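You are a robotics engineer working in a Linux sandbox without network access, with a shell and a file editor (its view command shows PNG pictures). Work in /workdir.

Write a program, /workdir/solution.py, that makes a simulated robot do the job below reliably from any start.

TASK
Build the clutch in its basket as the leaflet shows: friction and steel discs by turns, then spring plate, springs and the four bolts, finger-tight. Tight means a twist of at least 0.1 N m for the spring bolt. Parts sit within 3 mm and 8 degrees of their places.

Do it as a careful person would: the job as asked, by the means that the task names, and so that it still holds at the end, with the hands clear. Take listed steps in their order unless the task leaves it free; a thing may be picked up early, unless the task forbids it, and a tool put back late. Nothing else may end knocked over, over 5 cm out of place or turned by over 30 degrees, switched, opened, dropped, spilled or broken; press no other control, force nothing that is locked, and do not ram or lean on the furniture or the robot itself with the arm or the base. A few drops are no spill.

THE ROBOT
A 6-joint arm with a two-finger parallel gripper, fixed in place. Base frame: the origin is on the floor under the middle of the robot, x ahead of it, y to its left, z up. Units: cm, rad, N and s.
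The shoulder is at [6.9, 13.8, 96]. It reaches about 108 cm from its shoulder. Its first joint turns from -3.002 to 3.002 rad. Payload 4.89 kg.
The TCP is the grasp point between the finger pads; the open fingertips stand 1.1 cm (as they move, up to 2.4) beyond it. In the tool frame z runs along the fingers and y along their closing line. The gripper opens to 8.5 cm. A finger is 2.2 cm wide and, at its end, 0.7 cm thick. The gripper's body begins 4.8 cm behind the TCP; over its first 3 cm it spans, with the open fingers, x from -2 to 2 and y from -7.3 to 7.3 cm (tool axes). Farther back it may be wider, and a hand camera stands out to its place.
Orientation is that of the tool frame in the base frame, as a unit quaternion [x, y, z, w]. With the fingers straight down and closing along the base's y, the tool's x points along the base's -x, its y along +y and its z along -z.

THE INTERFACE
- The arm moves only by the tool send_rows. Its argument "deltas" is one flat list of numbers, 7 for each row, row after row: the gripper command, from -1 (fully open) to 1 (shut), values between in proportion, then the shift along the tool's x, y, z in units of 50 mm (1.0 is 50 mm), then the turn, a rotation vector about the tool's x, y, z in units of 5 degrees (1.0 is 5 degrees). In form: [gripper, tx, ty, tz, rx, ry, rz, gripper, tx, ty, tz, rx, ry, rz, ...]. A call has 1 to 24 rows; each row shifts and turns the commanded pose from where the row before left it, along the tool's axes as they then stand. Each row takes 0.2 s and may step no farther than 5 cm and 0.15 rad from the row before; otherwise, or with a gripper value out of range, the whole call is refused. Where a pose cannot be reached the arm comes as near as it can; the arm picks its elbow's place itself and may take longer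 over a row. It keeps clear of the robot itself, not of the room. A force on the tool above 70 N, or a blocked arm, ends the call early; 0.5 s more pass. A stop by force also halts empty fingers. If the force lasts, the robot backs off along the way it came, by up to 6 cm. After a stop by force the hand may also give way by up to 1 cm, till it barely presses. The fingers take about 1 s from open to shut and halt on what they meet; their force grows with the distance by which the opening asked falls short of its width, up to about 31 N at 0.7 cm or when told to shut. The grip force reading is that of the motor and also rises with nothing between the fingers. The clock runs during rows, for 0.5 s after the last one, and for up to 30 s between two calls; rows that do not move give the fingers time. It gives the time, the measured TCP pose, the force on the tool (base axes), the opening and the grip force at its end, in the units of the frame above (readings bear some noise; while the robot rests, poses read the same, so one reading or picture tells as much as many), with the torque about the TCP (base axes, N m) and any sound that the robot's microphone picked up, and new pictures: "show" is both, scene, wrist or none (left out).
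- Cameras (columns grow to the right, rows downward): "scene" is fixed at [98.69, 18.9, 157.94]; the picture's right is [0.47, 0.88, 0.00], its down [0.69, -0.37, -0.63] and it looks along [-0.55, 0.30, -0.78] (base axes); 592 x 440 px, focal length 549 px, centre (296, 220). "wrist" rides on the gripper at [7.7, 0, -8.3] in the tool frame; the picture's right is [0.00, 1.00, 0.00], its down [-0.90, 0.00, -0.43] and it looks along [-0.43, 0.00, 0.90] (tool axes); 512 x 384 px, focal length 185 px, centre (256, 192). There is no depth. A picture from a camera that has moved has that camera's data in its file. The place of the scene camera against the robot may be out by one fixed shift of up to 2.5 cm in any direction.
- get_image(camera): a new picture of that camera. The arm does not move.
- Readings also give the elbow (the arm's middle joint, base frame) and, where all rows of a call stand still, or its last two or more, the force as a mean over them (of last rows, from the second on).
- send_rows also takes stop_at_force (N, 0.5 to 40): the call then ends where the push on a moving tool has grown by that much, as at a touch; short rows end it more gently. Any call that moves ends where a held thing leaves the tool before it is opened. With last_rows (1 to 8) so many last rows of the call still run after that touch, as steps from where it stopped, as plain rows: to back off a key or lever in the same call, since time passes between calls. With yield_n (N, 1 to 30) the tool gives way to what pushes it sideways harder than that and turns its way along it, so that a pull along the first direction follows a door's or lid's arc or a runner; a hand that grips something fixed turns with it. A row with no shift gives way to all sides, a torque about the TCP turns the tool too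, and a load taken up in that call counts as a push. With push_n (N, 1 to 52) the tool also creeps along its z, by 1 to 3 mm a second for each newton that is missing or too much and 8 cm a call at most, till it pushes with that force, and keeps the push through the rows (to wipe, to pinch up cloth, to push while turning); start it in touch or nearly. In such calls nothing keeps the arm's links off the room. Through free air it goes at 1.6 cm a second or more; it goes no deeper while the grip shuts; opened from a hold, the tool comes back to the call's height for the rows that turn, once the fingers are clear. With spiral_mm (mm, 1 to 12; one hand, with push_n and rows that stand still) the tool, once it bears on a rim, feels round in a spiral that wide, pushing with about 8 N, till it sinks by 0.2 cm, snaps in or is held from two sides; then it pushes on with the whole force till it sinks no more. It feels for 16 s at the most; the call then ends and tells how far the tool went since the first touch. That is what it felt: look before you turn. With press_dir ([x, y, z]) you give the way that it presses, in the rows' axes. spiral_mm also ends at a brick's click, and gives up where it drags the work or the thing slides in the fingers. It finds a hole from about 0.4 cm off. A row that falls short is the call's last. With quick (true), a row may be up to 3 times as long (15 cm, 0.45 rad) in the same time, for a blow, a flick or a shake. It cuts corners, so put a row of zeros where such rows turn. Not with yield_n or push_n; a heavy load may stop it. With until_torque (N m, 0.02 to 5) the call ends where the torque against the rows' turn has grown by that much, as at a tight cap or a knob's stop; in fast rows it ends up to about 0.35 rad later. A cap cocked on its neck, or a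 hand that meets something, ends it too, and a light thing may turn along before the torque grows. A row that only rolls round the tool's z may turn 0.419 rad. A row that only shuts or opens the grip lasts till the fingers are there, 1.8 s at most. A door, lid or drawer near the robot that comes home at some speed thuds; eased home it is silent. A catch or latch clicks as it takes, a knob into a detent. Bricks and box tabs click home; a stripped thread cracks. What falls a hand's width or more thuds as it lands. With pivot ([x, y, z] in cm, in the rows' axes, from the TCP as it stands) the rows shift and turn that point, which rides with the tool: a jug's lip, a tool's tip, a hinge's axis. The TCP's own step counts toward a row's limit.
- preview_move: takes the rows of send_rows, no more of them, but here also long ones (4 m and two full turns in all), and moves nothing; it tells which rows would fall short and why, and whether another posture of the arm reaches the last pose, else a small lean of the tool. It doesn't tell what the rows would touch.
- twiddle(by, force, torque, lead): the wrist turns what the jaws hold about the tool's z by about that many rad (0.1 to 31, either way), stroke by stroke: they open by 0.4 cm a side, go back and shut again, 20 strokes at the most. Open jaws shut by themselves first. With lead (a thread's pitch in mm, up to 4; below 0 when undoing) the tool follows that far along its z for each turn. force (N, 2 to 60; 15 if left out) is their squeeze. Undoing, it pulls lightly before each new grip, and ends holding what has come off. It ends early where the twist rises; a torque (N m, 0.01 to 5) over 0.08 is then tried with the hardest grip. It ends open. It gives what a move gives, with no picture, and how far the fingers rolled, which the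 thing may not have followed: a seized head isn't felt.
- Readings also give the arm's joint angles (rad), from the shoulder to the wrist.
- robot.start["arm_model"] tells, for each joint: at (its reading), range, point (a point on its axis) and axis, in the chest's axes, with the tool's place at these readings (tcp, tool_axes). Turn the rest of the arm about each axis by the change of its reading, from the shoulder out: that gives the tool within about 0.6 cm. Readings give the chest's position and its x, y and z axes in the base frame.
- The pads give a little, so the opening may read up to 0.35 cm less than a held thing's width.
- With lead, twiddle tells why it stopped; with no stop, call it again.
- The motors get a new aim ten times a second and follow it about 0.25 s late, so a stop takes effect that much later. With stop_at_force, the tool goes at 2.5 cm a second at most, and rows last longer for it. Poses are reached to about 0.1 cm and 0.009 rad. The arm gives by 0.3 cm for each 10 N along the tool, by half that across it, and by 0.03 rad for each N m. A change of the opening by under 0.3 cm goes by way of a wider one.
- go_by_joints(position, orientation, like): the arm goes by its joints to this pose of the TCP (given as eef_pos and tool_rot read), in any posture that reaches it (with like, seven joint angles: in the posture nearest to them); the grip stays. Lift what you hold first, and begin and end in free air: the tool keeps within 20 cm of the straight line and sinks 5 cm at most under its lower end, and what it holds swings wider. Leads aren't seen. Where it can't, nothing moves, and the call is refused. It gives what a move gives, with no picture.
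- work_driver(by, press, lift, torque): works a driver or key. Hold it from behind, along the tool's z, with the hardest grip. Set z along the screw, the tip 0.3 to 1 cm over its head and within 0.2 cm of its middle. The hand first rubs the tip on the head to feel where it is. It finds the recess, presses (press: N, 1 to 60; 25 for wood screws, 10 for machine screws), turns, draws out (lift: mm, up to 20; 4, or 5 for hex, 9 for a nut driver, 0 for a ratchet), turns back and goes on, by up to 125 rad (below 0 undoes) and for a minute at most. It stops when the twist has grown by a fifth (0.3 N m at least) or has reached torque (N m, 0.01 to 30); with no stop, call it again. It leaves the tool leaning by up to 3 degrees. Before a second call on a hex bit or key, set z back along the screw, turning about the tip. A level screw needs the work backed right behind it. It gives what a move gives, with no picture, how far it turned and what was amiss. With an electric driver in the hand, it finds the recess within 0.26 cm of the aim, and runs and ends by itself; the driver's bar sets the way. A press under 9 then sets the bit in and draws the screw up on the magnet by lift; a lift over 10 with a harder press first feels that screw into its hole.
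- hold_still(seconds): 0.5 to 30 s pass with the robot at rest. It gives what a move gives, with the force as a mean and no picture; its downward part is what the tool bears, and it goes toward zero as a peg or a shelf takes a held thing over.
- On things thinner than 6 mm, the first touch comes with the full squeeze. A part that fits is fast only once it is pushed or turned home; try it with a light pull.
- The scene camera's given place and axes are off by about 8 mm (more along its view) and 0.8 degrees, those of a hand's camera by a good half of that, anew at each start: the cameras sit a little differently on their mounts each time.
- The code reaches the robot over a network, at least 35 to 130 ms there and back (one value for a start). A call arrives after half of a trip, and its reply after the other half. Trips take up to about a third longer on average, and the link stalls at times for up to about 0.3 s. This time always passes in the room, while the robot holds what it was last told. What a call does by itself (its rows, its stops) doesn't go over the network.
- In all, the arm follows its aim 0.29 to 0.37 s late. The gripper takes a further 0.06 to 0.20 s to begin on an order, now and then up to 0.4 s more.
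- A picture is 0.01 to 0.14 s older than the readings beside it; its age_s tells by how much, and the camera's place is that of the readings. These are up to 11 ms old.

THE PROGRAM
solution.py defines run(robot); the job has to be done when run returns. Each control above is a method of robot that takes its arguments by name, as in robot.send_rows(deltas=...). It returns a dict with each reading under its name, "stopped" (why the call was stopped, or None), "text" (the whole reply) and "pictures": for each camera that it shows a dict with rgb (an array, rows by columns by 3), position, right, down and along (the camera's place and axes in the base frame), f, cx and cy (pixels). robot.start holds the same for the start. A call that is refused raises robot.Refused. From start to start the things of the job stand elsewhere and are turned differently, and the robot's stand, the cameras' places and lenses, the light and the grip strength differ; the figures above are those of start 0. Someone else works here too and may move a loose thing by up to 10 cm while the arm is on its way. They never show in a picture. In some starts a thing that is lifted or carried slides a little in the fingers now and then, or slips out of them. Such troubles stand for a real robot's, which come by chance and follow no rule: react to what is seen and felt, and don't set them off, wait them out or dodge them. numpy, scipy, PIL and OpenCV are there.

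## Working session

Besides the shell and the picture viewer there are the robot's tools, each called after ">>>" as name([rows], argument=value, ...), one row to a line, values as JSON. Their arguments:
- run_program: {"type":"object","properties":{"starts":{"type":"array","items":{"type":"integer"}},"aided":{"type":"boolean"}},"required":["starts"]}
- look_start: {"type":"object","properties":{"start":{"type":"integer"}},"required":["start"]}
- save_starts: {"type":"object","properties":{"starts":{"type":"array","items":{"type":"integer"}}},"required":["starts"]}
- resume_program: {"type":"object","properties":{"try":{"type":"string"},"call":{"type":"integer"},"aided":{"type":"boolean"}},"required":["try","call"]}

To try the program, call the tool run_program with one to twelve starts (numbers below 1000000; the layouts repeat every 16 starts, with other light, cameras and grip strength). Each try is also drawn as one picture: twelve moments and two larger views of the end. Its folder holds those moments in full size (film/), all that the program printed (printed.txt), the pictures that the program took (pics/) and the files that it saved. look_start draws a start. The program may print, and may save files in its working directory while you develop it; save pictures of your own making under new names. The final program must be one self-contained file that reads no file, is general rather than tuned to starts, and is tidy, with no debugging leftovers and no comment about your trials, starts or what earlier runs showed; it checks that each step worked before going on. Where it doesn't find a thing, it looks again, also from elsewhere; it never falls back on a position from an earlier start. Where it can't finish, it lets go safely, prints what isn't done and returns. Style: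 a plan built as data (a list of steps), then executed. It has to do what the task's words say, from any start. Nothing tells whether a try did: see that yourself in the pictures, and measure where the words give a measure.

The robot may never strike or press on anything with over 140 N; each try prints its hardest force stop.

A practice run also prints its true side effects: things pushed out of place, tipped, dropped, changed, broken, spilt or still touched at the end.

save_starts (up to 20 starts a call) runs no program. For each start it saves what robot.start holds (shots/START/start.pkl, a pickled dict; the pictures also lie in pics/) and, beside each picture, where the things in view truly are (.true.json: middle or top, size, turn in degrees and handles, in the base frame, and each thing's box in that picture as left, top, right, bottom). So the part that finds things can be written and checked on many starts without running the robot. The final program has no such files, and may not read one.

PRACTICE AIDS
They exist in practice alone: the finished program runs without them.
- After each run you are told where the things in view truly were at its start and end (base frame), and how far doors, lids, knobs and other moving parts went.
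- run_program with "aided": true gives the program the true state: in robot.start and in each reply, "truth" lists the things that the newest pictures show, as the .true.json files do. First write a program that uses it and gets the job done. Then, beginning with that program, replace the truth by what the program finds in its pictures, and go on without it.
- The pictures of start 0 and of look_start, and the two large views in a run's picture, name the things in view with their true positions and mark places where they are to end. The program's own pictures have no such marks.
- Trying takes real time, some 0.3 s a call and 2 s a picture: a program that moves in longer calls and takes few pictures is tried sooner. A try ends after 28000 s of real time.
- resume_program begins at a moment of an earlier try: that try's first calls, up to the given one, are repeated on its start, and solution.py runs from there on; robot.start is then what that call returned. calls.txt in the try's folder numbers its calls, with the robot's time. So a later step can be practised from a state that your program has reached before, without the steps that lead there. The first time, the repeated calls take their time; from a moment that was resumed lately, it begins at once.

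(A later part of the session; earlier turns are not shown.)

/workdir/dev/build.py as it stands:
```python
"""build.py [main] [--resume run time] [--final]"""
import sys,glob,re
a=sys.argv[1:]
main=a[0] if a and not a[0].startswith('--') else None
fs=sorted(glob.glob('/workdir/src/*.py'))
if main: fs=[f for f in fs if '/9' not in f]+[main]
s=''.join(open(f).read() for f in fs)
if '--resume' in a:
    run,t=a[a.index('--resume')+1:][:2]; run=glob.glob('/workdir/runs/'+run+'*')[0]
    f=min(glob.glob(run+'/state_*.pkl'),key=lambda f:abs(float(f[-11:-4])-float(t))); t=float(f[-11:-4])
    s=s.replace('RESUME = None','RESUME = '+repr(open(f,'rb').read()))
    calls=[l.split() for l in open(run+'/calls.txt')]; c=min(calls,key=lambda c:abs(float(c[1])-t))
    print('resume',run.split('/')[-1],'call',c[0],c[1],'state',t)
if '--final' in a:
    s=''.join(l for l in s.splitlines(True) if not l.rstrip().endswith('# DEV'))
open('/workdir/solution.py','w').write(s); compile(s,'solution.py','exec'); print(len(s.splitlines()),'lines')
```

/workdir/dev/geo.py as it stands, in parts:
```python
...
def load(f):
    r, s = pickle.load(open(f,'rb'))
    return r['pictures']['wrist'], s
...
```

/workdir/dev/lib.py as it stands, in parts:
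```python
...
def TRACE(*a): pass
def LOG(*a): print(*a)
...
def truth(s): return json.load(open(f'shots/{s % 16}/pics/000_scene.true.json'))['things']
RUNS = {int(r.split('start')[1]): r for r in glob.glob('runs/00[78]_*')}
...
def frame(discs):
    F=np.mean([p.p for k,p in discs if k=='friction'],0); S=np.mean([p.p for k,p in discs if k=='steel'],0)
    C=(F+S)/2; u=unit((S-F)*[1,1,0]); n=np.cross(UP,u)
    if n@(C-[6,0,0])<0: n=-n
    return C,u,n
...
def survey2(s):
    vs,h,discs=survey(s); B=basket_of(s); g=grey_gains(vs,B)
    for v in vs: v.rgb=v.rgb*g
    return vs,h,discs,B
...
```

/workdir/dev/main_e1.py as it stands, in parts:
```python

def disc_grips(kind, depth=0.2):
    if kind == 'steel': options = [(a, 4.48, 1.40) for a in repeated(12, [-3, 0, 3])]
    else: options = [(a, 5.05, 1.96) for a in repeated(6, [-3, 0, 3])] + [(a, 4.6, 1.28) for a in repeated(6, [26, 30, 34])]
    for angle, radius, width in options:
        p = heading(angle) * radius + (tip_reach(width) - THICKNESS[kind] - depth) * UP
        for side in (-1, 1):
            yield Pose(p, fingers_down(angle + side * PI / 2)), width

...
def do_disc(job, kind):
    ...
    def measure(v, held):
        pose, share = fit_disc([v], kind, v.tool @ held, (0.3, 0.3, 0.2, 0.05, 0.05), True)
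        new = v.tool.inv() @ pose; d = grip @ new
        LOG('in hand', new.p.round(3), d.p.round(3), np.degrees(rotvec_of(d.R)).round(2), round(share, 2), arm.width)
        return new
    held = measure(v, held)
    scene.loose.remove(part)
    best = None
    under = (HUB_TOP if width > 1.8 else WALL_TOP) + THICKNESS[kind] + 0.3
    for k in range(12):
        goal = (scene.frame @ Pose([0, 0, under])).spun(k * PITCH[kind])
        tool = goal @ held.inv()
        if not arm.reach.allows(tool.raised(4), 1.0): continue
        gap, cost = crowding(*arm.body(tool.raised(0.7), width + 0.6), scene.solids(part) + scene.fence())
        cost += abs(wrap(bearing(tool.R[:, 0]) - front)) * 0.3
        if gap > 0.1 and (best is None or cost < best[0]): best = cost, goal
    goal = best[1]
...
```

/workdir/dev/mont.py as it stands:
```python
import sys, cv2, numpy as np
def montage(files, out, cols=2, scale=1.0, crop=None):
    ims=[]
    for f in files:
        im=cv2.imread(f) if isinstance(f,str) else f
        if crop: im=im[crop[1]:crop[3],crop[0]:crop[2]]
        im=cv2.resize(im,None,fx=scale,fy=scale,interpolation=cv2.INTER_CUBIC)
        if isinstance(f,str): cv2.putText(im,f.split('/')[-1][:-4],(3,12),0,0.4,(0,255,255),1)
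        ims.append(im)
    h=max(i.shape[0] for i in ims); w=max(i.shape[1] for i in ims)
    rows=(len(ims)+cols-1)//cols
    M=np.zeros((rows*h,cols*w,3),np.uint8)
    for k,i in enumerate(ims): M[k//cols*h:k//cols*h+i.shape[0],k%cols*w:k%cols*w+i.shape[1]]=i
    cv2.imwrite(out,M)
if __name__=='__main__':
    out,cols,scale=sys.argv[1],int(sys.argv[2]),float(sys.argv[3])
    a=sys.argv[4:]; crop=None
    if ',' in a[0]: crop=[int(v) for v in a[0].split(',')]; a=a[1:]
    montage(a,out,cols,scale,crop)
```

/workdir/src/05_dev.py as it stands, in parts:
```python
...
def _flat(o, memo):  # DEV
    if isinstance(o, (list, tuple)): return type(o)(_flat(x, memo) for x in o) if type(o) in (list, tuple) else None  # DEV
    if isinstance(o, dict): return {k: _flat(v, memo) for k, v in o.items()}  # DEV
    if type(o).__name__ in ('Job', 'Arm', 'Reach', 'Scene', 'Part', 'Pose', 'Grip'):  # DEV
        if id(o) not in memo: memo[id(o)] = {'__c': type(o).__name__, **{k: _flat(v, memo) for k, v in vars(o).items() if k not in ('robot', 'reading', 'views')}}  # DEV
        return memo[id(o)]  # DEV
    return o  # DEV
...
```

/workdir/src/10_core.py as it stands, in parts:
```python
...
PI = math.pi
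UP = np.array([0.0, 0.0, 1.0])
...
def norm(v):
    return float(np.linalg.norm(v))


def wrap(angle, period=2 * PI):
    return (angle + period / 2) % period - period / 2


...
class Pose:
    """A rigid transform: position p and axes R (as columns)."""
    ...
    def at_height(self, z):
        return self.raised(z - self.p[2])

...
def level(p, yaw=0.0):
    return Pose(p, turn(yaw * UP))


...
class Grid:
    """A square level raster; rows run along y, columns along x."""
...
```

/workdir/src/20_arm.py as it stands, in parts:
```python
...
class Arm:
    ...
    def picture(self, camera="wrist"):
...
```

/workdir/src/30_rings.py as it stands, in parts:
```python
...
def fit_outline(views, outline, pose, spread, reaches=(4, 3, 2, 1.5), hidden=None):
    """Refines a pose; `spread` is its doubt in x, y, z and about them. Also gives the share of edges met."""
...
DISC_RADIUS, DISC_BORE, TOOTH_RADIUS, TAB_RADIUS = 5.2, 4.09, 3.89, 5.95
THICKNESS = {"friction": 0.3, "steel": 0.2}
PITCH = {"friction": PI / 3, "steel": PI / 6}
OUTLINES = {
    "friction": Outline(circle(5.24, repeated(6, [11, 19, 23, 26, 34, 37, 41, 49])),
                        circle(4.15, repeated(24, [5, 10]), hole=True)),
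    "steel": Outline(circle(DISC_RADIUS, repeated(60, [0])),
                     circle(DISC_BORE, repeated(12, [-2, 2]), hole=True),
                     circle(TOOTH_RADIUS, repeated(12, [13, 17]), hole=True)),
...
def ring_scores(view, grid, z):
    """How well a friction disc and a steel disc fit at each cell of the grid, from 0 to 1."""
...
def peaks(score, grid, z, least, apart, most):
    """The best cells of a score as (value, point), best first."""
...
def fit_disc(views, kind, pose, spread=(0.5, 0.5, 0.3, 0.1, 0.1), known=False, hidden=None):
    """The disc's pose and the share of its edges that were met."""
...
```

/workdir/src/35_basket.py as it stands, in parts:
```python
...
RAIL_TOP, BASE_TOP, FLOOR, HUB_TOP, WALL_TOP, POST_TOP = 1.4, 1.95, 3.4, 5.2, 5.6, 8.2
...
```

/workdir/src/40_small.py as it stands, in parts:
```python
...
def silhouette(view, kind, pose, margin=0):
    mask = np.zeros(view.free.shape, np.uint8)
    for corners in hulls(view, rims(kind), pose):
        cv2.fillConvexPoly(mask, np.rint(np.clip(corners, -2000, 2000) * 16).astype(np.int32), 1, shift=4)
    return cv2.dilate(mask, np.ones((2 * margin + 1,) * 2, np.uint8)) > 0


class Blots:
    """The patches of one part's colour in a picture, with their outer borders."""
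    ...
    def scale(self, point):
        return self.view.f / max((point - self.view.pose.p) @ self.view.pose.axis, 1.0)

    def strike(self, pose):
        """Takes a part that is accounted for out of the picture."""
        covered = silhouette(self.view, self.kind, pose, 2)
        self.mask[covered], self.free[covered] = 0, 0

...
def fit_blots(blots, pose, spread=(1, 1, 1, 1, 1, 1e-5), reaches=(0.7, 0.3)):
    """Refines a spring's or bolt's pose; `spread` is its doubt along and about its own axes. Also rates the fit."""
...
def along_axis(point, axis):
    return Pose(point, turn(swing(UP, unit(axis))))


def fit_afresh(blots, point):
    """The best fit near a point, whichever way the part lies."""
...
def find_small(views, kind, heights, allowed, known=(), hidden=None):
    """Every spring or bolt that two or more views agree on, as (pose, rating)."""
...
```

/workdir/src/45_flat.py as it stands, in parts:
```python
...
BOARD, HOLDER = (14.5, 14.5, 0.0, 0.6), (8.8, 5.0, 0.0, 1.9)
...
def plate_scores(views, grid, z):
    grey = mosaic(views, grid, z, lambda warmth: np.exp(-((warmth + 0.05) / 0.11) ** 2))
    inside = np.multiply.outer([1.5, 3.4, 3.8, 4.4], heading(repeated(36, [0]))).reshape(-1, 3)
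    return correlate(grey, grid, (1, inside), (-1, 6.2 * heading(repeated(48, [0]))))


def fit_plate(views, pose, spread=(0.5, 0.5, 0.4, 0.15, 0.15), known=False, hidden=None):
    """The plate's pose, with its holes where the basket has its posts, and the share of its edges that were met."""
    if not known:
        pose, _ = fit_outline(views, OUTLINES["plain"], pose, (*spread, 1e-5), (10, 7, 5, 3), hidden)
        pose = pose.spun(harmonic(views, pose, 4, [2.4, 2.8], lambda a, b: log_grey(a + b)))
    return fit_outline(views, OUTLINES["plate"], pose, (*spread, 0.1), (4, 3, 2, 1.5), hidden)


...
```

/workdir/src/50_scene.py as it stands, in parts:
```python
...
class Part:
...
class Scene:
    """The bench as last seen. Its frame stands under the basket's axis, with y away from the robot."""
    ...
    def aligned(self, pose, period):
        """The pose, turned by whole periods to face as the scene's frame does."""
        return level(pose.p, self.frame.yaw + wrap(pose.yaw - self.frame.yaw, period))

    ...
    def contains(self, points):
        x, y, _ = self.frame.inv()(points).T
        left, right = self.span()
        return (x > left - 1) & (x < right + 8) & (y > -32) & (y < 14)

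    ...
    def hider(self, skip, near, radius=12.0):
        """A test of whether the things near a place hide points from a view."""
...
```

>>> resume_program(try="009_start15", call=8, aided=true)

```text
start 15: the program crashed; ended at 35 s after 6 calls; force stops 0; side effects: none; picture: runs/012_start15/film.png
truly, at the start (base frame, cm): friction disc middle [22.7, 49.1, 75.5], turned 1.0 degrees; toothed steel disc middle [62.6, 47.2, 75.5], turned 8.0 degrees; friction disc middle [8.3, 48.8, 75.5], turned 23.0 degrees; toothed steel disc middle [77.0, 47.5, 75.5], turned 22.0 degrees; friction disc middle [22.4, 63.5, 75.5], turned 45.0 degrees; toothed steel disc middle [62.3, 61.6, 75.5], turned 36.0 degrees; friction disc middle [8.0, 63.2, 75.5], turned 67.0 degrees; spring plate middle [79.6, 58.6, 76.4], turned 148.0 degrees; clutch spring middle [38.6, 52.5, 74.8], turned 1.0 degrees; clutch spring middle [40.7, 47.9, 77.1], turned 0.0 degrees; clutch spring middle [47.5, 52.6, 75.2], turned -150.0 degrees; clutch spring middle [52.9, 53.2, 75.2], turned -153.0 degrees; spring bolt middle [36.1, 42.9, 75.8], turned 0.0 degrees; spring bolt middle [40.7, 42.9, 75.8], turned 0.0 degrees; spring bolt middle [34.9, 37.9, 75.1], turned -111.0 degrees; spring bolt middle [49.9, 42.9, 75.8], turned 0.0 degrees
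truly, at the end (base frame, cm): friction disc middle [22.7, 49.1, 75.5], turned 1.0 degrees; toothed steel disc middle [62.6, 47.2, 75.5], turned 8.0 degrees; friction disc middle [8.3, 48.8, 75.5], turned 23.0 degrees; toothed steel disc middle [77.0, 47.5, 75.5], turned 22.0 degrees; friction disc middle [22.5, 63.6, 75.5], turned 44.0 degrees; toothed steel disc middle [62.3, 61.6, 75.5], turned 36.0 degrees; friction disc middle [8.0, 63.2, 75.5], turned 67.0 degrees; spring plate middle [79.6, 58.6, 76.4], turned 148.0 degrees; clutch spring middle [38.6, 52.5, 74.8], turned 1.0 degrees; clutch spring middle [40.7, 47.9, 77.1], turned 0.0 degrees; clutch spring middle [47.5, 52.6, 75.2], turned -150.0 degrees; clutch spring middle [52.9, 53.2, 75.2], turned -153.0 degrees; spring bolt middle [36.1, 42.9, 75.8], turned 0.0 degrees; spring bolt middle [40.7, 42.9, 75.8], turned 0.0 degrees; spring bolt middle [34.9, 37.9, 75.1], turned -111.0 degrees; spring bolt middle [49.9, 42.9, 75.8], turned 0.0 degrees
grip 1.96 [ 2.29 -4.5   1.92]
friction seen [ 0.    0.01 -0.03] 0.2 0.5 0.93
down None [-0.03  0.07  0.05] [0.1 0.4 1. ]
gripped 1.95 [-0.03  0.07  0.05] [-0.2 -0.2  0.4] 12.5
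Traceback (most recent call last):
  File "solution.py", line 1271, in run
    do_disc(job, ['friction', 'steel'][job.k % 2]); job.k += 1
    ~~~~~~~^^^^^^^^^^^^^^^^^^^^^^^^^^^^^^^^^^^^^^^
  File "solution.py", line 1221, in do_disc
    arm.go(arm.aim.raised(1.5), step=0.75)
    ~~~~~~^^^^^^^^^^^^^^^^^^^^^^^^^^^^^^^^
  File "solution.py", line 399, in go
    raise Trouble("the arm was stopped: " + stopped)
<run_path>.Trouble: the arm was stopped: stopped in row 2: the held thing left the tool; the commanded pose is now the measured one
```

```bash
cd /workdir && cat runs/012_start15/trace.txt; cat runs/012_start15/calls.txt | tail -8; ls runs/012_start15/film
```

```text
## grip 1.96 [ 2.29 -4.5   1.92]
send 28.2 [23.45 58.7  86.62] [23.45, 58.75, 86.75] [0.3, 0.4, -0.4] 2.66 2.63  
picture 0 28.2
send 29.7 [23.45 58.7  80.62] [23.53, 58.75, 80.69] [-0.1, 0.0, -0.7] 2.66 2.63  
picture 1 29.7
## friction seen [ 0.    0.01 -0.03] 0.2 0.5 0.93
send 30.9 [23.47 58.71 78.41] [23.45, 58.81, 78.43] [-0.4, -0.3, 0.2] 2.66 2.63  
settled 0 [ 0.024 -0.096 -0.022]
send 32.4 [23.47 58.71 77.61] [23.44, 58.78, 77.66] [0.1, 0.4, 1.0] 2.66 2.63  
## down None [-0.03  0.07  0.05] [0.1 0.4 1. ]
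send 33.5 [23.47 58.71 77.61] [23.44, 58.78, 77.66] [-0.2, -0.2, 0.4] 1.46 1.95  
## gripped 1.95 [-0.03  0.07  0.05] [-0.2 -0.2  0.4] 12.5
send 35.5 [23.47 58.71 79.11] [23.42, 58.72, 79.1] [-0.2, -0.4, 0.0] 1.46 1.48 stopped in row 2: the held thing left the tool; the commanded pose is now the measured one 
7 21.8 s send_rows
8 24.3 s send_rows
9 28.2 s send_rows
10 29.7 s send_rows
11 30.9 s send_rows
12 32.4 s send_rows
13 33.5 s send_rows
14 35.5 s send_rows
00_22s.png
01_22s.png
02_28s.png
03_28s.png
04_28s.png
05_28s.png
06_33s.png
07_33s.png
08_33s.png
09_33s.png
10_35s.png
11_35s.png
```

View /workdir/runs/012_start15/film.png

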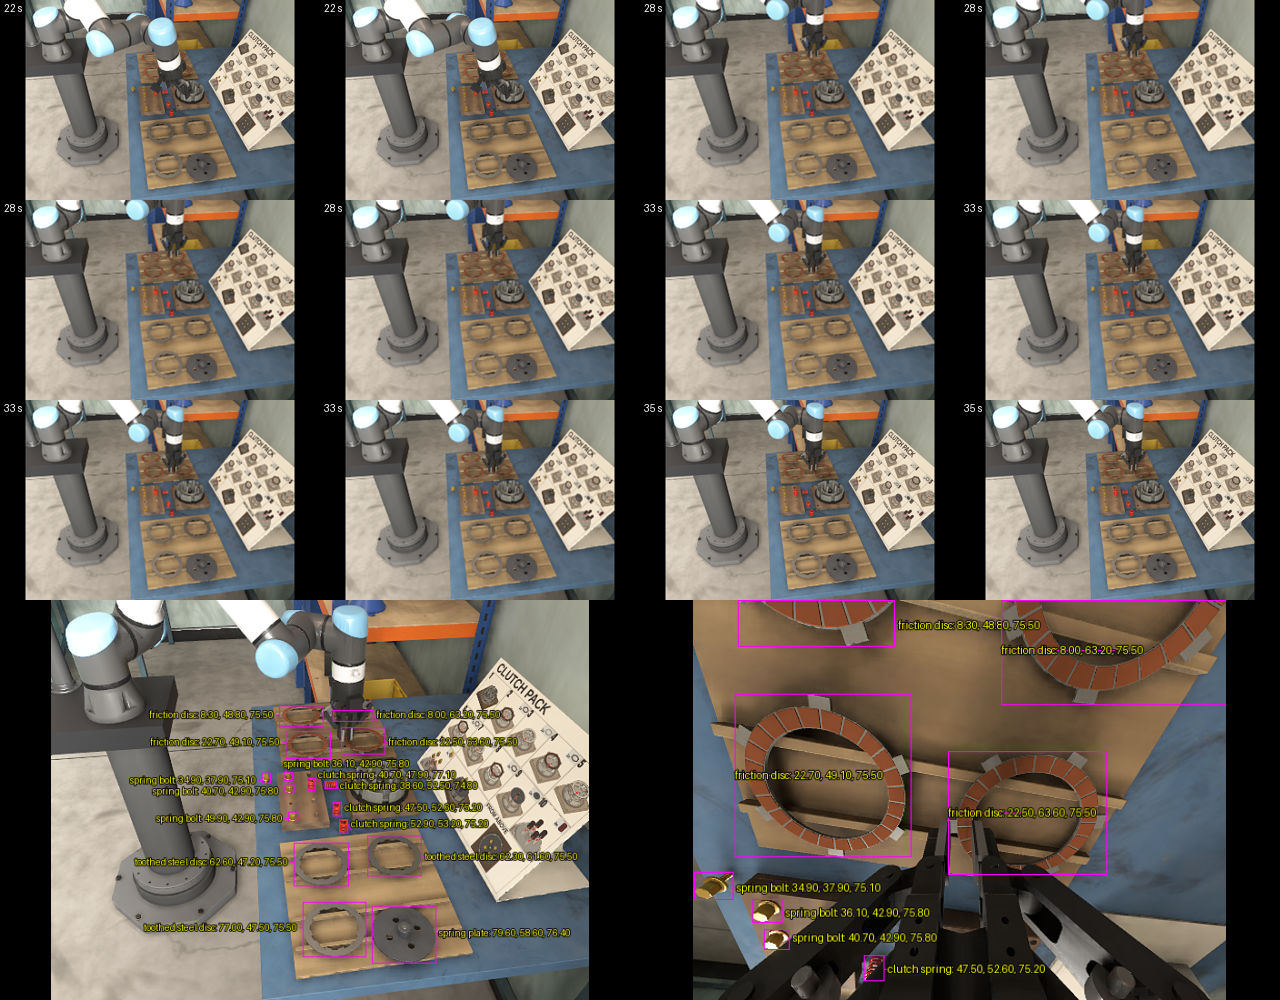

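```bash
cd /workdir && sed -i "s/def disc_grips(kind, depth=0.2)/def disc_grips(kind, depth=0.35)/; s/under = (HUB_TOP if width > 1.8 else WALL_TOP) + THICKNESS\[kind\] + 0.3/under = (HUB_TOP if width > 1.8 else WALL_TOP) + THICKNESS[kind] + 0.35/" dev/main_e1.py && python3 dev/build.py dev/main_e1.py --resume 009 24.5
```

```text
resume 009_start15 call 8 24.5 state 24.5
1272 lines
```

>>> resume_program(try="009_start15", call=8, aided=true)

```text
start 15: the program ran to its end; ended at 239 s after 141 calls; force stops 0; side effects: none; picture: runs/013_start15/film.png
truly, at the start (base frame, cm): friction disc middle [22.7, 49.1, 75.5], turned 1.0 degrees; toothed steel disc middle [62.6, 47.2, 75.5], turned 8.0 degrees; friction disc middle [8.3, 48.8, 75.5], turned 23.0 degrees; toothed steel disc middle [77.0, 47.5, 75.5], turned 22.0 degrees; friction disc middle [22.4, 63.5, 75.5], turned 45.0 degrees; toothed steel disc middle [62.3, 61.6, 75.5], turned 36.0 degrees; friction disc middle [8.0, 63.2, 75.5], turned 67.0 degrees; spring plate middle [79.6, 58.6, 76.4], turned 148.0 degrees; clutch spring middle [38.6, 52.5, 74.8], turned 1.0 degrees; clutch spring middle [40.7, 47.9, 77.1], turned 0.0 degrees; clutch spring middle [47.5, 52.6, 75.2], turned -150.0 degrees; clutch spring middle [52.9, 53.2, 75.2], turned -153.0 degrees; spring bolt middle [36.1, 42.9, 75.8], turned 0.0 degrees; spring bolt middle [40.7, 42.9, 75.8], turned 0.0 degrees; spring bolt middle [34.9, 37.9, 75.1], turned -111.0 degrees; spring bolt middle [49.9, 42.9, 75.8], turned 0.0 degrees
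truly, at the end (base frame, cm): toothed steel disc middle [43.0, 63.0, 78.3], turned 90.0 degrees; friction disc middle [43.0, 63.0, 78.8], turned -60.0 degrees; toothed steel disc middle [77.0, 47.5, 75.5], turned 22.0 degrees; friction disc middle [43.1, 63.0, 77.5], turned 120.0 degrees; friction disc middle [43.0, 63.1, 78.5], turned 60.0 degrees; spring plate middle [79.6, 58.6, 76.4], turned 149.0 degrees; clutch spring middle [38.6, 52.5, 74.8], turned 1.0 degrees; clutch spring middle [40.7, 47.9, 77.1], turned 0.0 degrees; clutch spring middle [47.5, 52.6, 75.2], turned -150.0 degrees; clutch spring middle [52.9, 53.2, 75.2], turned -153.0 degrees; spring bolt middle [36.1, 42.9, 75.8], turned 0.0 degrees; spring bolt middle [40.7, 42.9, 75.8], turned 0.0 degrees; spring bolt middle [34.9, 37.9, 75.1], turned -111.0 degrees; spring bolt middle [49.9, 42.9, 75.8], turned 0.0 degrees; bolt holder middle [43.0, 45.5, 75.4], turned 0.0 degrees; clutch leaflet middle [53.1, 85.8, 87.3], turned 3.0 degrees
.7, 77.9]
   true friction disc [-0.02  0.02  4.51] 60.0 0 [78.4, 78.7]
felt stopped in row 8: the force on the tool changed by as much as was asked; the commanded pose now lies on the row's line, as far along as the tool got [ 0.03  0.06 -0.06] [0.5 0.3 0.8] 8.34
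grip 1.4 [0.   4.48 1.88]
steel seen [-0.01  0.05 -0.02] 0.0 0.2 0.97
down stopped in row 3: the force on the tool changed by as much as was asked; the commanded pose now lies on the row's line, as far along as the tool got [-0.06 -0.05  0.73] [-0.8  0.2 -0.2]
gripped 0.81 [-0.06 -0.05  0.73] [-0.2  0.7  0. ] 0.1
in hand [-0.365  4.427  2.377] [-0.365  0.053 -0.498] [6.12 2.92 3.32] 0.25 0.81
in hand [-0.122  4.447  2.179] [-0.122  0.033 -0.3  ] [11.73  1.94  6.42] 0.4 0.81
lowered stopped in row 3: the force on the tool changed by as much as was asked; the commanded pose now lies on the row's line, as far along as the tool got [-0.07  0.02  0.29] [-0.07  0.22  0.07] [-2.   1.   0.1]
released 2.06 None
   true friction disc [-0.02 -0.08  4.01] 0.0 0 [77.9, 78.2]
   true toothed steel disc [-0.02 -0.08  4.31] 90.0 0 [78.2, 78.4]
   true friction disc [ 0.08 -0.08  3.51] 120.0 0 [77.4, 77.7]
   true toothed steel disc [-0.02 -0.08  3.81] 119.0 0 [77.7, 77.9]
   true friction disc [-0.02  0.02  4.51] 60.0 0 [78.4, 78.7]
felt stopped in row 7: the force on the tool changed by as much as was asked; the commanded pose now lies on the row's line, as far along as the tool got [ 0.04  0.02 -0.24] [ 0.6 -0.1  1.1] 8.32
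grip 1.96 [2.53 4.37 1.77]
friction seen [-0.    0.06  0.07] 0.0 0.1 0.87
down None [-0.01  0.04  0.04] [-1.4 -0.4 -0.2]
gripped 1.92 [-0.01  0.05  0.04] [ 0.4 -0.5  0.2] 12.2
in hand [-0.068  4.841  1.784] [ 0.046  0.215 -0.016] [-0.17 -0.23 -0.11] 1.0 1.92
in hand [-0.088  4.99   1.776] [-0.046  0.096 -0.009] [-0.33 -0.32  0.23] 0.95 1.92
lowered stopped in row 4: the force on the tool changed by as much as was asked; the commanded pose now lies on the row's line, as far along as the tool got [-0.05 -0.05 -0.04] [-0.12  0.13 -0.11] [1.1 0.  1.8]
released 2.56 None
   true friction disc [-0.02 -0.08  4.01] 0.0 0 [77.9, 78.2]
   true toothed steel disc [-0.02 -0.08  4.31] 90.0 0 [78.2, 78.4]
   true friction disc [-0.02 -0.08  4.81] -60.0 0 [78.7, 79.0]
   true friction disc [ 0.08 -0.08  3.51] 120.0 0 [77.4, 77.7]
   true toothed steel disc [-0.02 -0.08  3.81] 119.0 0 [77.7, 77.9]
   true friction disc [-0.02  0.02  4.51] 60.0 0 [78.4, 78.7]
felt None [-0.07  0.02 -0.26] [0.3 0.8 2.8] 8.41
```

```bash
cd /workdir && cut -c1-260 runs/013_start15/printed.txt | sed 's/the force on the tool changed by as much as was asked; the commanded pose now lies on the row.s line, as far along as the tool got/FORCE/' | head -70; grep -n "FORCE\|force on" runs/013_start15/trace.txt | cut -c1-130 | head -40
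```

```text
grip 1.96 [ 2.29 -4.5   1.77]
friction seen [ 0.01  0.01 -0.04] 0.2 0.6 0.95
down None [-0.05 -0.04  0.07] [-1.3  0.1  0.6]
gripped 1.96 [-0.04 -0.04  0.06] [ 0.4 -1.  -0.6] 11.9
in hand [-0.027  5.063  1.767] [ 0.018  0.024 -0.   ] [-0.45 -0.3  -0.86] 0.97 1.96
in hand [-0.195  4.968  1.796] [ 0.211  0.015 -0.029] [-0.23  0.52 -0.6 ] 0.95 1.96
lowered None [-0.02  0.05 -0.02] [-0.16  0.13 -0.05] [ 0.  -0.1  0.4]
released 2.52 None
   true friction disc [ 0.08 -0.08  3.51] 120.0 0 [77.4, 77.7]
felt stopped in row 10: FORCE [ 0.01 -0.02  0.77] [-0.1 -0.4 -0.5] 8.29
grip 1.4 [0.   4.48 1.88]
steel seen [-0.04 -0.01  0.  ] -0.5 0.1 0.98
down None [-0.06  0.17  0.05] [-1.  -0.4  0.2]
gripped 1.47 [-0.06  0.17  0.06] [0.1 0.2 0.4] 15.3
in hand [ 0.028 -4.325  1.943] [-0.028  0.155 -0.064] [-0.21 -0.4   2.08] 0.71 1.47
in hand [-0.125 -4.439  1.951] [ 0.125  0.041 -0.072] [ 0.44 -0.15  0.49] 0.93 1.47
lowered stopped in row 3: FORCE [ 0.09 -0.05  0.01] [ 0.32 -0.37 -0.17] [ 0.2 -0.1 -0.4]
released 1.99 None
   true friction disc [ 0.08 -0.08  3.51] 120.0 0 [77.4, 77.7]
   true toothed steel disc [-0.02 -0.08  3.81] 119.0 0 [77.7, 77.9]
felt stopped in row 10: FORCE [-0.01 -0.07  0.57] [-0.5 -0.5  0.6] 8.27
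grip 1.28 [0.   4.6  1.78]
friction seen [-0.05  0.06  0.13] -0.2 1.5 0.88
down None [0.09 0.06 0.02] [ 0.6 -0.5 -0.5]
gripped 1.19 [0.08 0.06 0.02] [0.  1.2 0.3] 12.9
in hand [ 0.041 -4.543  1.879] [-0.041  0.057 -0.099] [-0.55 -0.26 -0.  ] 0.97 1.19
in hand [ 0.076 -4.49   1.739] [-0.076  0.11   0.041] [0.51 0.46 0.14] 0.88 1.19
lowered stopped in row 3: FORCE [-0.02  0.08  0.11] [ 0.05 -0.23  0.01] [-0.3  0.1 -0.1]
released 1.86 None
   true friction disc [-0.02 -0.08  4.01] 0.0 0 [77.9, 78.2]
   true friction disc [ 0.08 -0.08  3.51] 120.0 0 [77.4, 77.7]
   true toothed steel disc [-0.02 -0.08  3.81] 119.0 0 [77.7, 77.9]
felt stopped in row 10: FORCE [-0.01 -0.06  0.32] [ 1.   0.2 -0.5] 8.32
grip 1.4 [0.   4.48 1.88]
steel seen [-0.03 -0.02  0.02] -0.1 0.1 0.98
down None [ 0.04 -0.03 -0.04] [-0.2  0.2  0.4]
gripped 1.43 [ 0.04 -0.02 -0.04] [ 0.6 -0.6 -0.6] 12.8
in hand [ 0.046 -4.311  1.836] [-0.046  0.169  0.044] [-0.2   0.13 -0.04] 0.86 1.43
in hand [-0.059 -4.397  1.884] [ 0.059  0.083 -0.005] [-0.02  0.23  0.51] 0.9 1.43
lowered stopped in row 3: FORCE [-0.01 -0.05  0.01] [-0.15  0.06  0.33] [0.5 0.  0.1]
released 2.05 None
   true friction disc [-0.02 -0.08  4.01] 0.0 0 [77.9, 78.2]
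   true toothed steel disc [-0.02 -0.08  4.31] 90.0 0 [78.2, 78.4]
   true friction disc [ 0.08 -0.08  3.51] 120.0 0 [77.4, 77.7]
   true toothed steel disc [-0.02 -0.08  3.81] 119.0 0 [77.7, 77.9]
felt stopped in row 9: FORCE [-0.01 -0.02  0.28] [ 0.2 -0.1  0.5] 8.36
grip 1.28 [0.   4.6  1.78]
friction seen [-0.09  0.05  0.18] -0.2 1.7 0.83
down None [ 0.02 -0.03 -0.06] [-0.3  0.4 -0.1]
gripped 1.18 [ 0.02 -0.03 -0.06] [ 0.1 -0.6 -0.2] 12.1
in hand [-0.009 -4.556  1.864] [ 0.009  0.044 -0.084] [-0.85 -0.16 -0.33] 0.97 1.18
in hand [ 0.034 -4.54   1.691] [-0.034  0.06   0.089] [ 0.33  0.72 -0.18] 0.84 1.18
lowered stopped in row 3: FORCE [-0.05 -0.03  0.14] [ 0.1  -0.19  0.04] [ 0.2 -0.2  1.1]
released 1.84 None
   true friction disc [-0.02 -0.08  4.01] 0.0 0 [77.9, 78.2]
   true toothed steel disc [-0.02 -0.08  4.31] 90.0 0 [78.2, 78.4]
   true friction disc [ 0.08 -0.08  3.51] 120.0 0 [77.4, 77.7]
   true toothed steel disc [-0.02 -0.08  3.81] 119.0 0 [77.7, 77.9]
   true friction disc [-0.02  0.02  4.51] 60.0 0 [78.4, 78.7]
felt stopped in row 8: FORCE [ 0.03  0.06 -0.06] [0.5 0.3 0.8] 8.34
grip 1.4 [0.   4.48 1.88]
steel seen [-0.01  0.05 -0.02] 0.0 0.2 0.97
down stopped in row 3: FORCE [-0.06 -0.05  0.73] [-0.8  0.2 -0.2]
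gripped 0.81 [-0.06 -0.05  0.73] [-0.2  0.7  0. ] 0.1
in hand [-0.365  4.427  2.377] [-0.365  0.053 -0.498] [6.12 2.92 3.32] 0.25 0.81
in hand [-0.122  4.447  2.179] [-0.122  0.033 -0.3  ] [11.73  1.94  6.42] 0.4 0.81
lowered stopped in row 3: FORCE [-0.07  0.02  0.29] [-0.07  0.22  0.07] [-2.   1.   0.1]
released 2.06 None
   true friction disc [-0.02 -0.08  4.01] 0.0 0 [77.9, 78.2]
   true toothed steel disc [-0.02 -0.08  4.31] 90.0 0 [78.2, 78.4]
35:send 52.4 [43.02 63.08 78.49] [43.03, 63.06, 79.66] [-0.1, -0.4, -0.5] 8.3 8.29 stopped in row 10: the force on the tool change
36:## felt stopped in row 10: the force on the tool changed by as much as was asked; the commanded pose now lies on the row's line
61:send 73.5 [38.57 63.   81.86] [38.64, 62.95, 82.04] [0.2, -0.1, -0.4] 0.8999999999999999 1.47 stopped in row 3: the force on th
62:## lowered stopped in row 3: the force on the tool changed by as much as was asked; the commanded pose now lies on the row's li
75:send 84.5 [43.11 62.94 78.69] [43.01, 63.01, 79.66] [-0.5, -0.5, 0.6] 8.3 8.27 stopped in row 10: the force on the tool changed
76:## felt stopped in row 10: the force on the tool changed by as much as was asked; the commanded pose now lies on the row's line
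101:send 104.1 [43.13 67.62 81.7 ] [43.07, 67.67, 82.05] [-0.3, 0.1, -0.1] 0.78 1.19 stopped in row 3: the force on the tool chang
102:## lowered stopped in row 3: the force on the tool changed by as much as was asked; the commanded pose now lies on the row's l
115:send 115.4 [42.93 63.08 78.99] [43.01, 63.02, 79.71] [1.0, 0.2, -0.5] 8.3 8.32 stopped in row 10: the force on the tool change
116:## felt stopped in row 10: the force on the tool changed by as much as was asked; the commanded pose now lies on the row's lin
143:send 138.2 [38.48 62.98 81.95] [38.62, 62.98, 82.04] [0.5, 0.0, 0.1] 0.8999999999999999 1.43 stopped in row 3: the force on th
144:## lowered stopped in row 3: the force on the tool changed by as much as was asked; the commanded pose now lies on the row's l
157:send 146.9 [43.02 63.08 79.19] [43.01, 63.06, 79.87] [0.2, -0.1, 0.5] 8.3 8.36 stopped in row 9: the force on the tool changed
158:## felt stopped in row 9: the force on the tool changed by as much as was asked; the commanded pose now lies on the row's line
184:send 167.4 [43.06 67.65 81.67] [42.96, 67.6, 82.05] [0.2, -0.2, 1.1] 0.78 1.18 stopped in row 3: the force on the tool changed
185:## lowered stopped in row 3: the force on the tool changed by as much as was asked; the commanded pose now lies on the row's l
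199:send 177.5 [43.02 63.08 79.49] [43.05, 63.14, 79.83] [0.5, 0.3, 0.8] 8.3 8.34 stopped in row 8: the force on the tool changed 
200:## felt stopped in row 8: the force on the tool changed by as much as was asked; the commanded pose now lies on the row's line
211:send 187.2 [77.5  52.01 77.42] [77.5, 52.04, 78.2] [-0.8, 0.2, -0.2] 2.0999999999999996 2.12 stopped in row 3: the force on th
212:## down stopped in row 3: the force on the tool changed by as much as was asked; the commanded pose now lies on the row's line
225:send 197.9 [47.78 62.5  81.19] [47.72, 62.53, 81.66] [-2.0, 1.0, 0.1] 0.8999999999999999 0.77 stopped in row 3: the force on t
226:## lowered stopped in row 3: the force on the tool changed by as much as was asked; the commanded pose now lies on the row's l
241:send 207.4 [42.97 63.15 79.69] [43.06, 63.1, 79.85] [0.6, -0.1, 1.1] 8.3 8.32 stopped in row 7: the force on the tool changed 
242:## felt stopped in row 7: the force on the tool changed by as much as was asked; the commanded pose now lies on the row's line
268:send 230.0 [47.93 62.93 81.35] [47.96, 62.91, 81.58] [1.1, 0.0, 1.8] 1.46 1.92 stopped in row 4: the force on the tool changed
269:## lowered stopped in row 4: the force on the tool changed by as much as was asked; the commanded pose now lies on the row's l
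```

View /workdir/runs/013_start15/film.png

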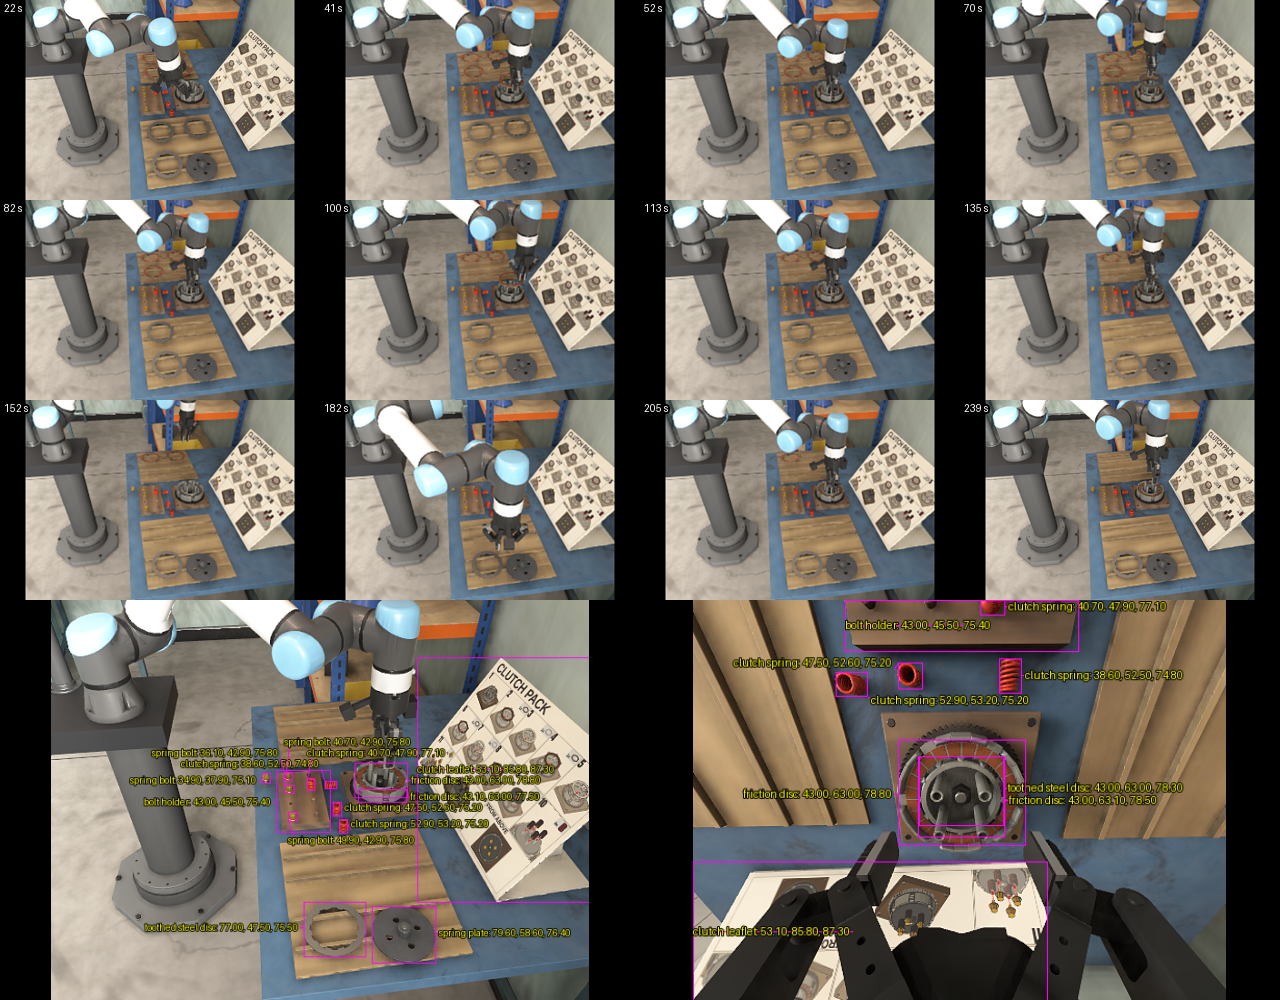

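```bash
cd /workdir && cat > src/55_stock.py <<'EOF'


# ---------------------------------------------------------------- finding the loose parts

STOCK = {"friction": 4, "steel": 3, "plate": 1, "spring": 4, "bolt": 4}
DISCS, SMALL = ("friction", "steel"), ("spring", "bolt")


def blots_of(scene, views, part):
    """The pictures' patches of a small part's colour, without those of the other known parts."""
    blots = [Blots(view, part.kind, scene.hider(part, part.pose.p)) for view in views]
    for other in scene.loose + scene.fitted:
        if other is not part and other.kind == part.kind:
            for b in blots:
                b.strike(other.pose, part.pose)
    return blots


def at_rest(scene, kind, pose):
    """The pose, set exactly level or upright where it nearly is."""
    if kind in SMALL:
        upright = kind == "spring" and pose.tilt > PI - 0.13 or pose.tilt < 0.13
        return along_axis(pose.p, UP if upright else -UP if pose.tilt > PI - 0.2 else pose.axis)
    for floor in (RAIL_TOP, BOARD[3], 0.0):
        z = scene.z + floor + THICKNESS[kind]
        if pose.tilt < 0.05 and abs(pose.p[2] - z) < (0.2 if kind in DISCS else 0.1):
            return level(pose.p, pose.yaw).at_height(z)
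    return pose


def refit(scene, views, part):
    """A loose part's pose from close pictures, and whether the last of them shows it there."""
    if part.kind in SMALL:
        blots = blots_of(scene, views, part)
        pose, rating = fit_blots(blots, part.pose)
        if rating < 0.6 or part.pose.tilt > 0.3:
            pose, rating = max((pose, rating + 0.02), fit_afresh(blots, pose.p), key=lambda fit: fit[1])
        share = min(rating, fit_blots(blots[-1:], pose, [1e-5] * 6, (0.3,))[1] + 0.1)
    else:
        hidden = scene.hider(part, part.pose.p)
        pose, share = fit_flat(views, part.kind, part.pose, (0.5, 0.5, 0.2, 0.05, 0.05), hidden=hidden)
        share = min(share, fit_outline(views[-1:], OUTLINES[part.kind], pose, [1e-5] * 6, (1.5,), hidden)[1] + 0.1)
    LOG('  refit', part.kind, (pose.p - part.pose.p).round(2), 'tilt', round(math.degrees(part.pose.tilt)), round(math.degrees(pose.tilt), 1), 'share', round(share, 2))  # DEV
    return at_rest(scene, part.kind, pose), share > 0.4


def fit_flat(views, kind, pose, spread, known=False, hidden=None):
    if kind == "plate":
        return fit_plate(views, pose, spread, known, hidden)
    return fit_disc(views, kind, pose, spread, known, hidden)


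def flat_leads(scene, views, kind, heights):
    """Places where the pictures suggest a disc or the plate, best first."""
    grid, leads = Grid(scene.frame([0, -8, 0]), 50, 0.33), []
    points = grid.points(0)
    allowed = scene.contains(points.reshape(-1, 3)).reshape(grid.n, grid.n)
    off_axis = np.linalg.norm((points - scene.frame.p)[..., :2], axis=2)
    for height in heights:
        z = scene.z + height
        if kind == "plate":
            score = plate_scores(views, grid, z)
        else:
            score = np.sort([ring_scores(view, grid, z)[kind] for view in views], 0)[-3:].mean(0)
        leads += peaks(score * allowed * (off_axis > 8 * (height < WALL_TOP)), grid, z, 0.25, 3, STOCK[kind] + 2)
    return [point for _, point in sorted(leads, key=lambda lead: -lead[0])]


def find_flat(scene, views, kind, wanted):
    """Adds up to so many discs or plates of one kind to the scene."""
    found = []
    for heights in ([2.0 if kind == "plate" else 1.65], [0.5, 2.8, 4.2, 5.9, 7.2, 8.5]):
        for point in flat_leads(scene, views, kind, heights)[:10] if len(found) < wanted else []:
            if len(found) == wanted or any(norm(point - part.pose.p) < 2.5 for part in found):
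                continue
            near = sorted(views, key=lambda view: norm(view.pose.p - point))[:5]
            pose, share = fit_flat(near, kind, level(point), (0.6, 0.6, 0.5, 0.2, 0.2), hidden=scene.hider(None, point))
            TRACE('flat', kind, point.round(1), pose.p.round(2), round(math.degrees(pose.tilt)), round(share, 2))  # DEV
            taken = [part.pose.p for part in found + scene.fitted if part.kind == kind]
            if share > (0.3 if kind == "plate" else 0.5) and all(norm(pose.p - p) > 0.6 for p in taken):
                found.append(Part(kind, at_rest(scene, kind, pose)))
    scene.loose += found


def take_stock(scene, views):
    """Finds all loose parts anew."""
    scene.loose = []
    for kind in ("plate", *DISCS, *SMALL):
        fitted = [part.pose for part in scene.fitted if part.kind == kind]
        wanted = STOCK[kind] - len(fitted)
        if wanted and kind in SMALL:
            heights = scene.z + np.arange(0.7, 10.0 if scene.fitted else 4.3, 0.3)
            found = find_small(views, kind, heights, scene.contains, fitted, scene.hider(None, scene.frame.p, 60))
            found.sort(key=lambda fit: -fit[1])
            TRACE('small', kind, [(p.p.round(1), round(math.degrees(p.tilt)), round(q, 2)) for p, q in found])  # DEV
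            scene.loose += [Part(kind, at_rest(scene, kind, pose)) for pose, _ in found[:wanted]]
        elif wanted:
            find_flat(scene, views, kind, wanted)
EOF
python3 - <<'EOF'
import re
s=open('/workdir/src/40_small.py').read()
s=s.replace('''    def strike(self, pose):
        """Takes a part that is accounted for out of the picture."""
        covered = silhouette(self.view, self.kind, pose, 2)
''','''    def strike(self, pose, sought=None):
        """Takes a part that is accounted for out of the picture, except where the sought part is in front of it."""
        covered = silhouette(self.view, self.kind, pose, 2)
        if sought and self.scale(sought.p) > self.scale(pose.p):
            covered &= ~(silhouette(self.view, self.kind, sought, 2) & ~silhouette(self.view, self.kind, pose))
''')
open('/workdir/src/40_small.py','w').write(s)
s=open('/workdir/src/30_rings.py').read()
s=s.replace('THICKNESS = {"friction": 0.3, "steel": 0.2}','THICKNESS = {"friction": 0.3, "steel": 0.2, "plate": 0.5}')
s=s.replace('PITCH = {"friction": PI / 3, "steel": PI / 6}','PITCH = {"friction": PI / 3, "steel": PI / 6, "plate": PI / 2}')
open('/workdir/src/30_rings.py','w').write(s)
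EOF
cat > dev/t_stock.py <<'EOF'
exec(open('dev/lib.py').read())
NAMES={'friction':'friction disc','steel':'toothed steel disc','plate':'spring plate','spring':'clutch spring','bolt':'spring bolt'}
if '-v' in sys.argv: TRACE=print
def scene_of(s):
    vs,h,discs,B=survey2(s); sc=Scene(B,np.array([6.9,13.8,96])); fl=[Pose(*x) for x in pickle.load(open('dev/flat.pkl','rb'))[s]]
    sc.boards=[sc.aligned(p,PI/2) for p in fl[:2]]; sc.holders=[sc.aligned(fl[2],PI)]
    return sc,vs
if __name__=='__main__':
  for s in [int(a) for a in sys.argv[1:] if a[0]!='-'] or sorted(RUNS):
    sc,vs=scene_of(s); T=truth(s); t0=time.time()
    take_stock(sc,vs)
    pickle.dump(_flat(sc,{}),open(f'dev/scene_{s}.pkl','wb'))
    off=np.median([p.pose.p[:2]-min((t for t in T if t['name']==NAMES[p.kind]),key=lambda t:norm(p.pose.p-t['centre']))['centre'][:2] for p in sc.loose],0)
    print(s,{k:sum(p.kind==k for p in sc.loose) for k in STOCK},round(time.time()-t0),off.round(2))
    for p in sc.loose:
        t=min((t for t in T if t['name']==NAMES[p.kind]),key=lambda t:norm(p.pose.p-t['centre']))
        c=p.pose([0,0,{'friction':-.15,'steel':-.1,'plate':.55,'spring':0,'bolt':-.05}[p.kind]]); e=c-t['centre']-[*off,sc.z-74]
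        dy=math.degrees(wrap(p.pose.yaw-math.radians(t['yaw']),PITCH[p.kind])) if p.kind in PITCH else 0
        if np.abs(e).max()>.19 or abs(math.degrees(p.pose.tilt)-t['tilt'])>5 or abs(dy)>3: print('     ',p.kind,e.round(2),round(math.degrees(p.pose.tilt)),t['tilt'],round(dy,1))
EOF
(timeout 550 python3 dev/t_stock.py 5 12 14 17 18 19 > /tmp/a.txt 2>&1 &  timeout 550 python3 dev/t_stock.py 20 23 24 26 27 31 > /tmp/b.txt 2>&1; wait; cat /tmp/a.txt /tmp/b.txt)
```

```text
5 {'friction': 4, 'steel': 3, 'plate': 1, 'spring': 4, 'bolt': 4} 25 [-0.05 -0.1 ]
12 {'friction': 4, 'steel': 3, 'plate': 1, 'spring': 4, 'bolt': 4} 24 [-0.17 -0.09]
      bolt [-0.03  0.01 -0.06] 8 0 0
14 {'friction': 4, 'steel': 3, 'plate': 1, 'spring': 4, 'bolt': 4} 20 [0.11 0.08]
      spring [-0.15 -0.04 -0.19] 85 90 0
      bolt [-0.01  0.01  0.17] 11 0 0
17 {'friction': 4, 'steel': 2, 'plate': 1, 'spring': 4, 'bolt': 4} 21 [ 0.12 -0.03]
18 {'friction': 4, 'steel': 3, 'plate': 1, 'spring': 4, 'bolt': 4} 19 [ 0.12 -0.07]
19 {'friction': 4, 'steel': 2, 'plate': 1, 'spring': 4, 'bolt': 4} 25 [-0.11  0.12]
      bolt [-6.44 41.66  1.66] 68 0 0
20 {'friction': 4, 'steel': 3, 'plate': 1, 'spring': 4, 'bolt': 4} 17 [-0.09  0.12]
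      spring [ 0.13 -0.08  0.21] 80 90 0
      spring [ 0.01 -0.13  0.25] 79 90 0
23 {'friction': 4, 'steel': 3, 'plate': 1, 'spring': 4, 'bolt': 4} 28 [ 0.01 -0.11]
24 {'friction': 4, 'steel': 2, 'plate': 1, 'spring': 4, 'bolt': 4} 28 [-0.17 -0.08]
26 {'friction': 4, 'steel': 3, 'plate': 1, 'spring': 4, 'bolt': 4} 17 [ 0.15 -0.04]
      spring [ 0.13 -0.01  0.02] 0 13 0
      spring [-0.14 -0.03 -0.04] 73 90 0
      bolt [-0.28  0.15  0.52] 120 0 0
27 {'friction': 4, 'steel': 2, 'plate': 1, 'spring': 4, 'bolt': 4} 30 [ 0.14 -0.19]
      spring [ 0.   -0.06  0.21] 0 0 0
31 {'friction': 4, 'steel': 3, 'plate': 1, 'spring': 4, 'bolt': 4} 23 [0.11 0.03]
```

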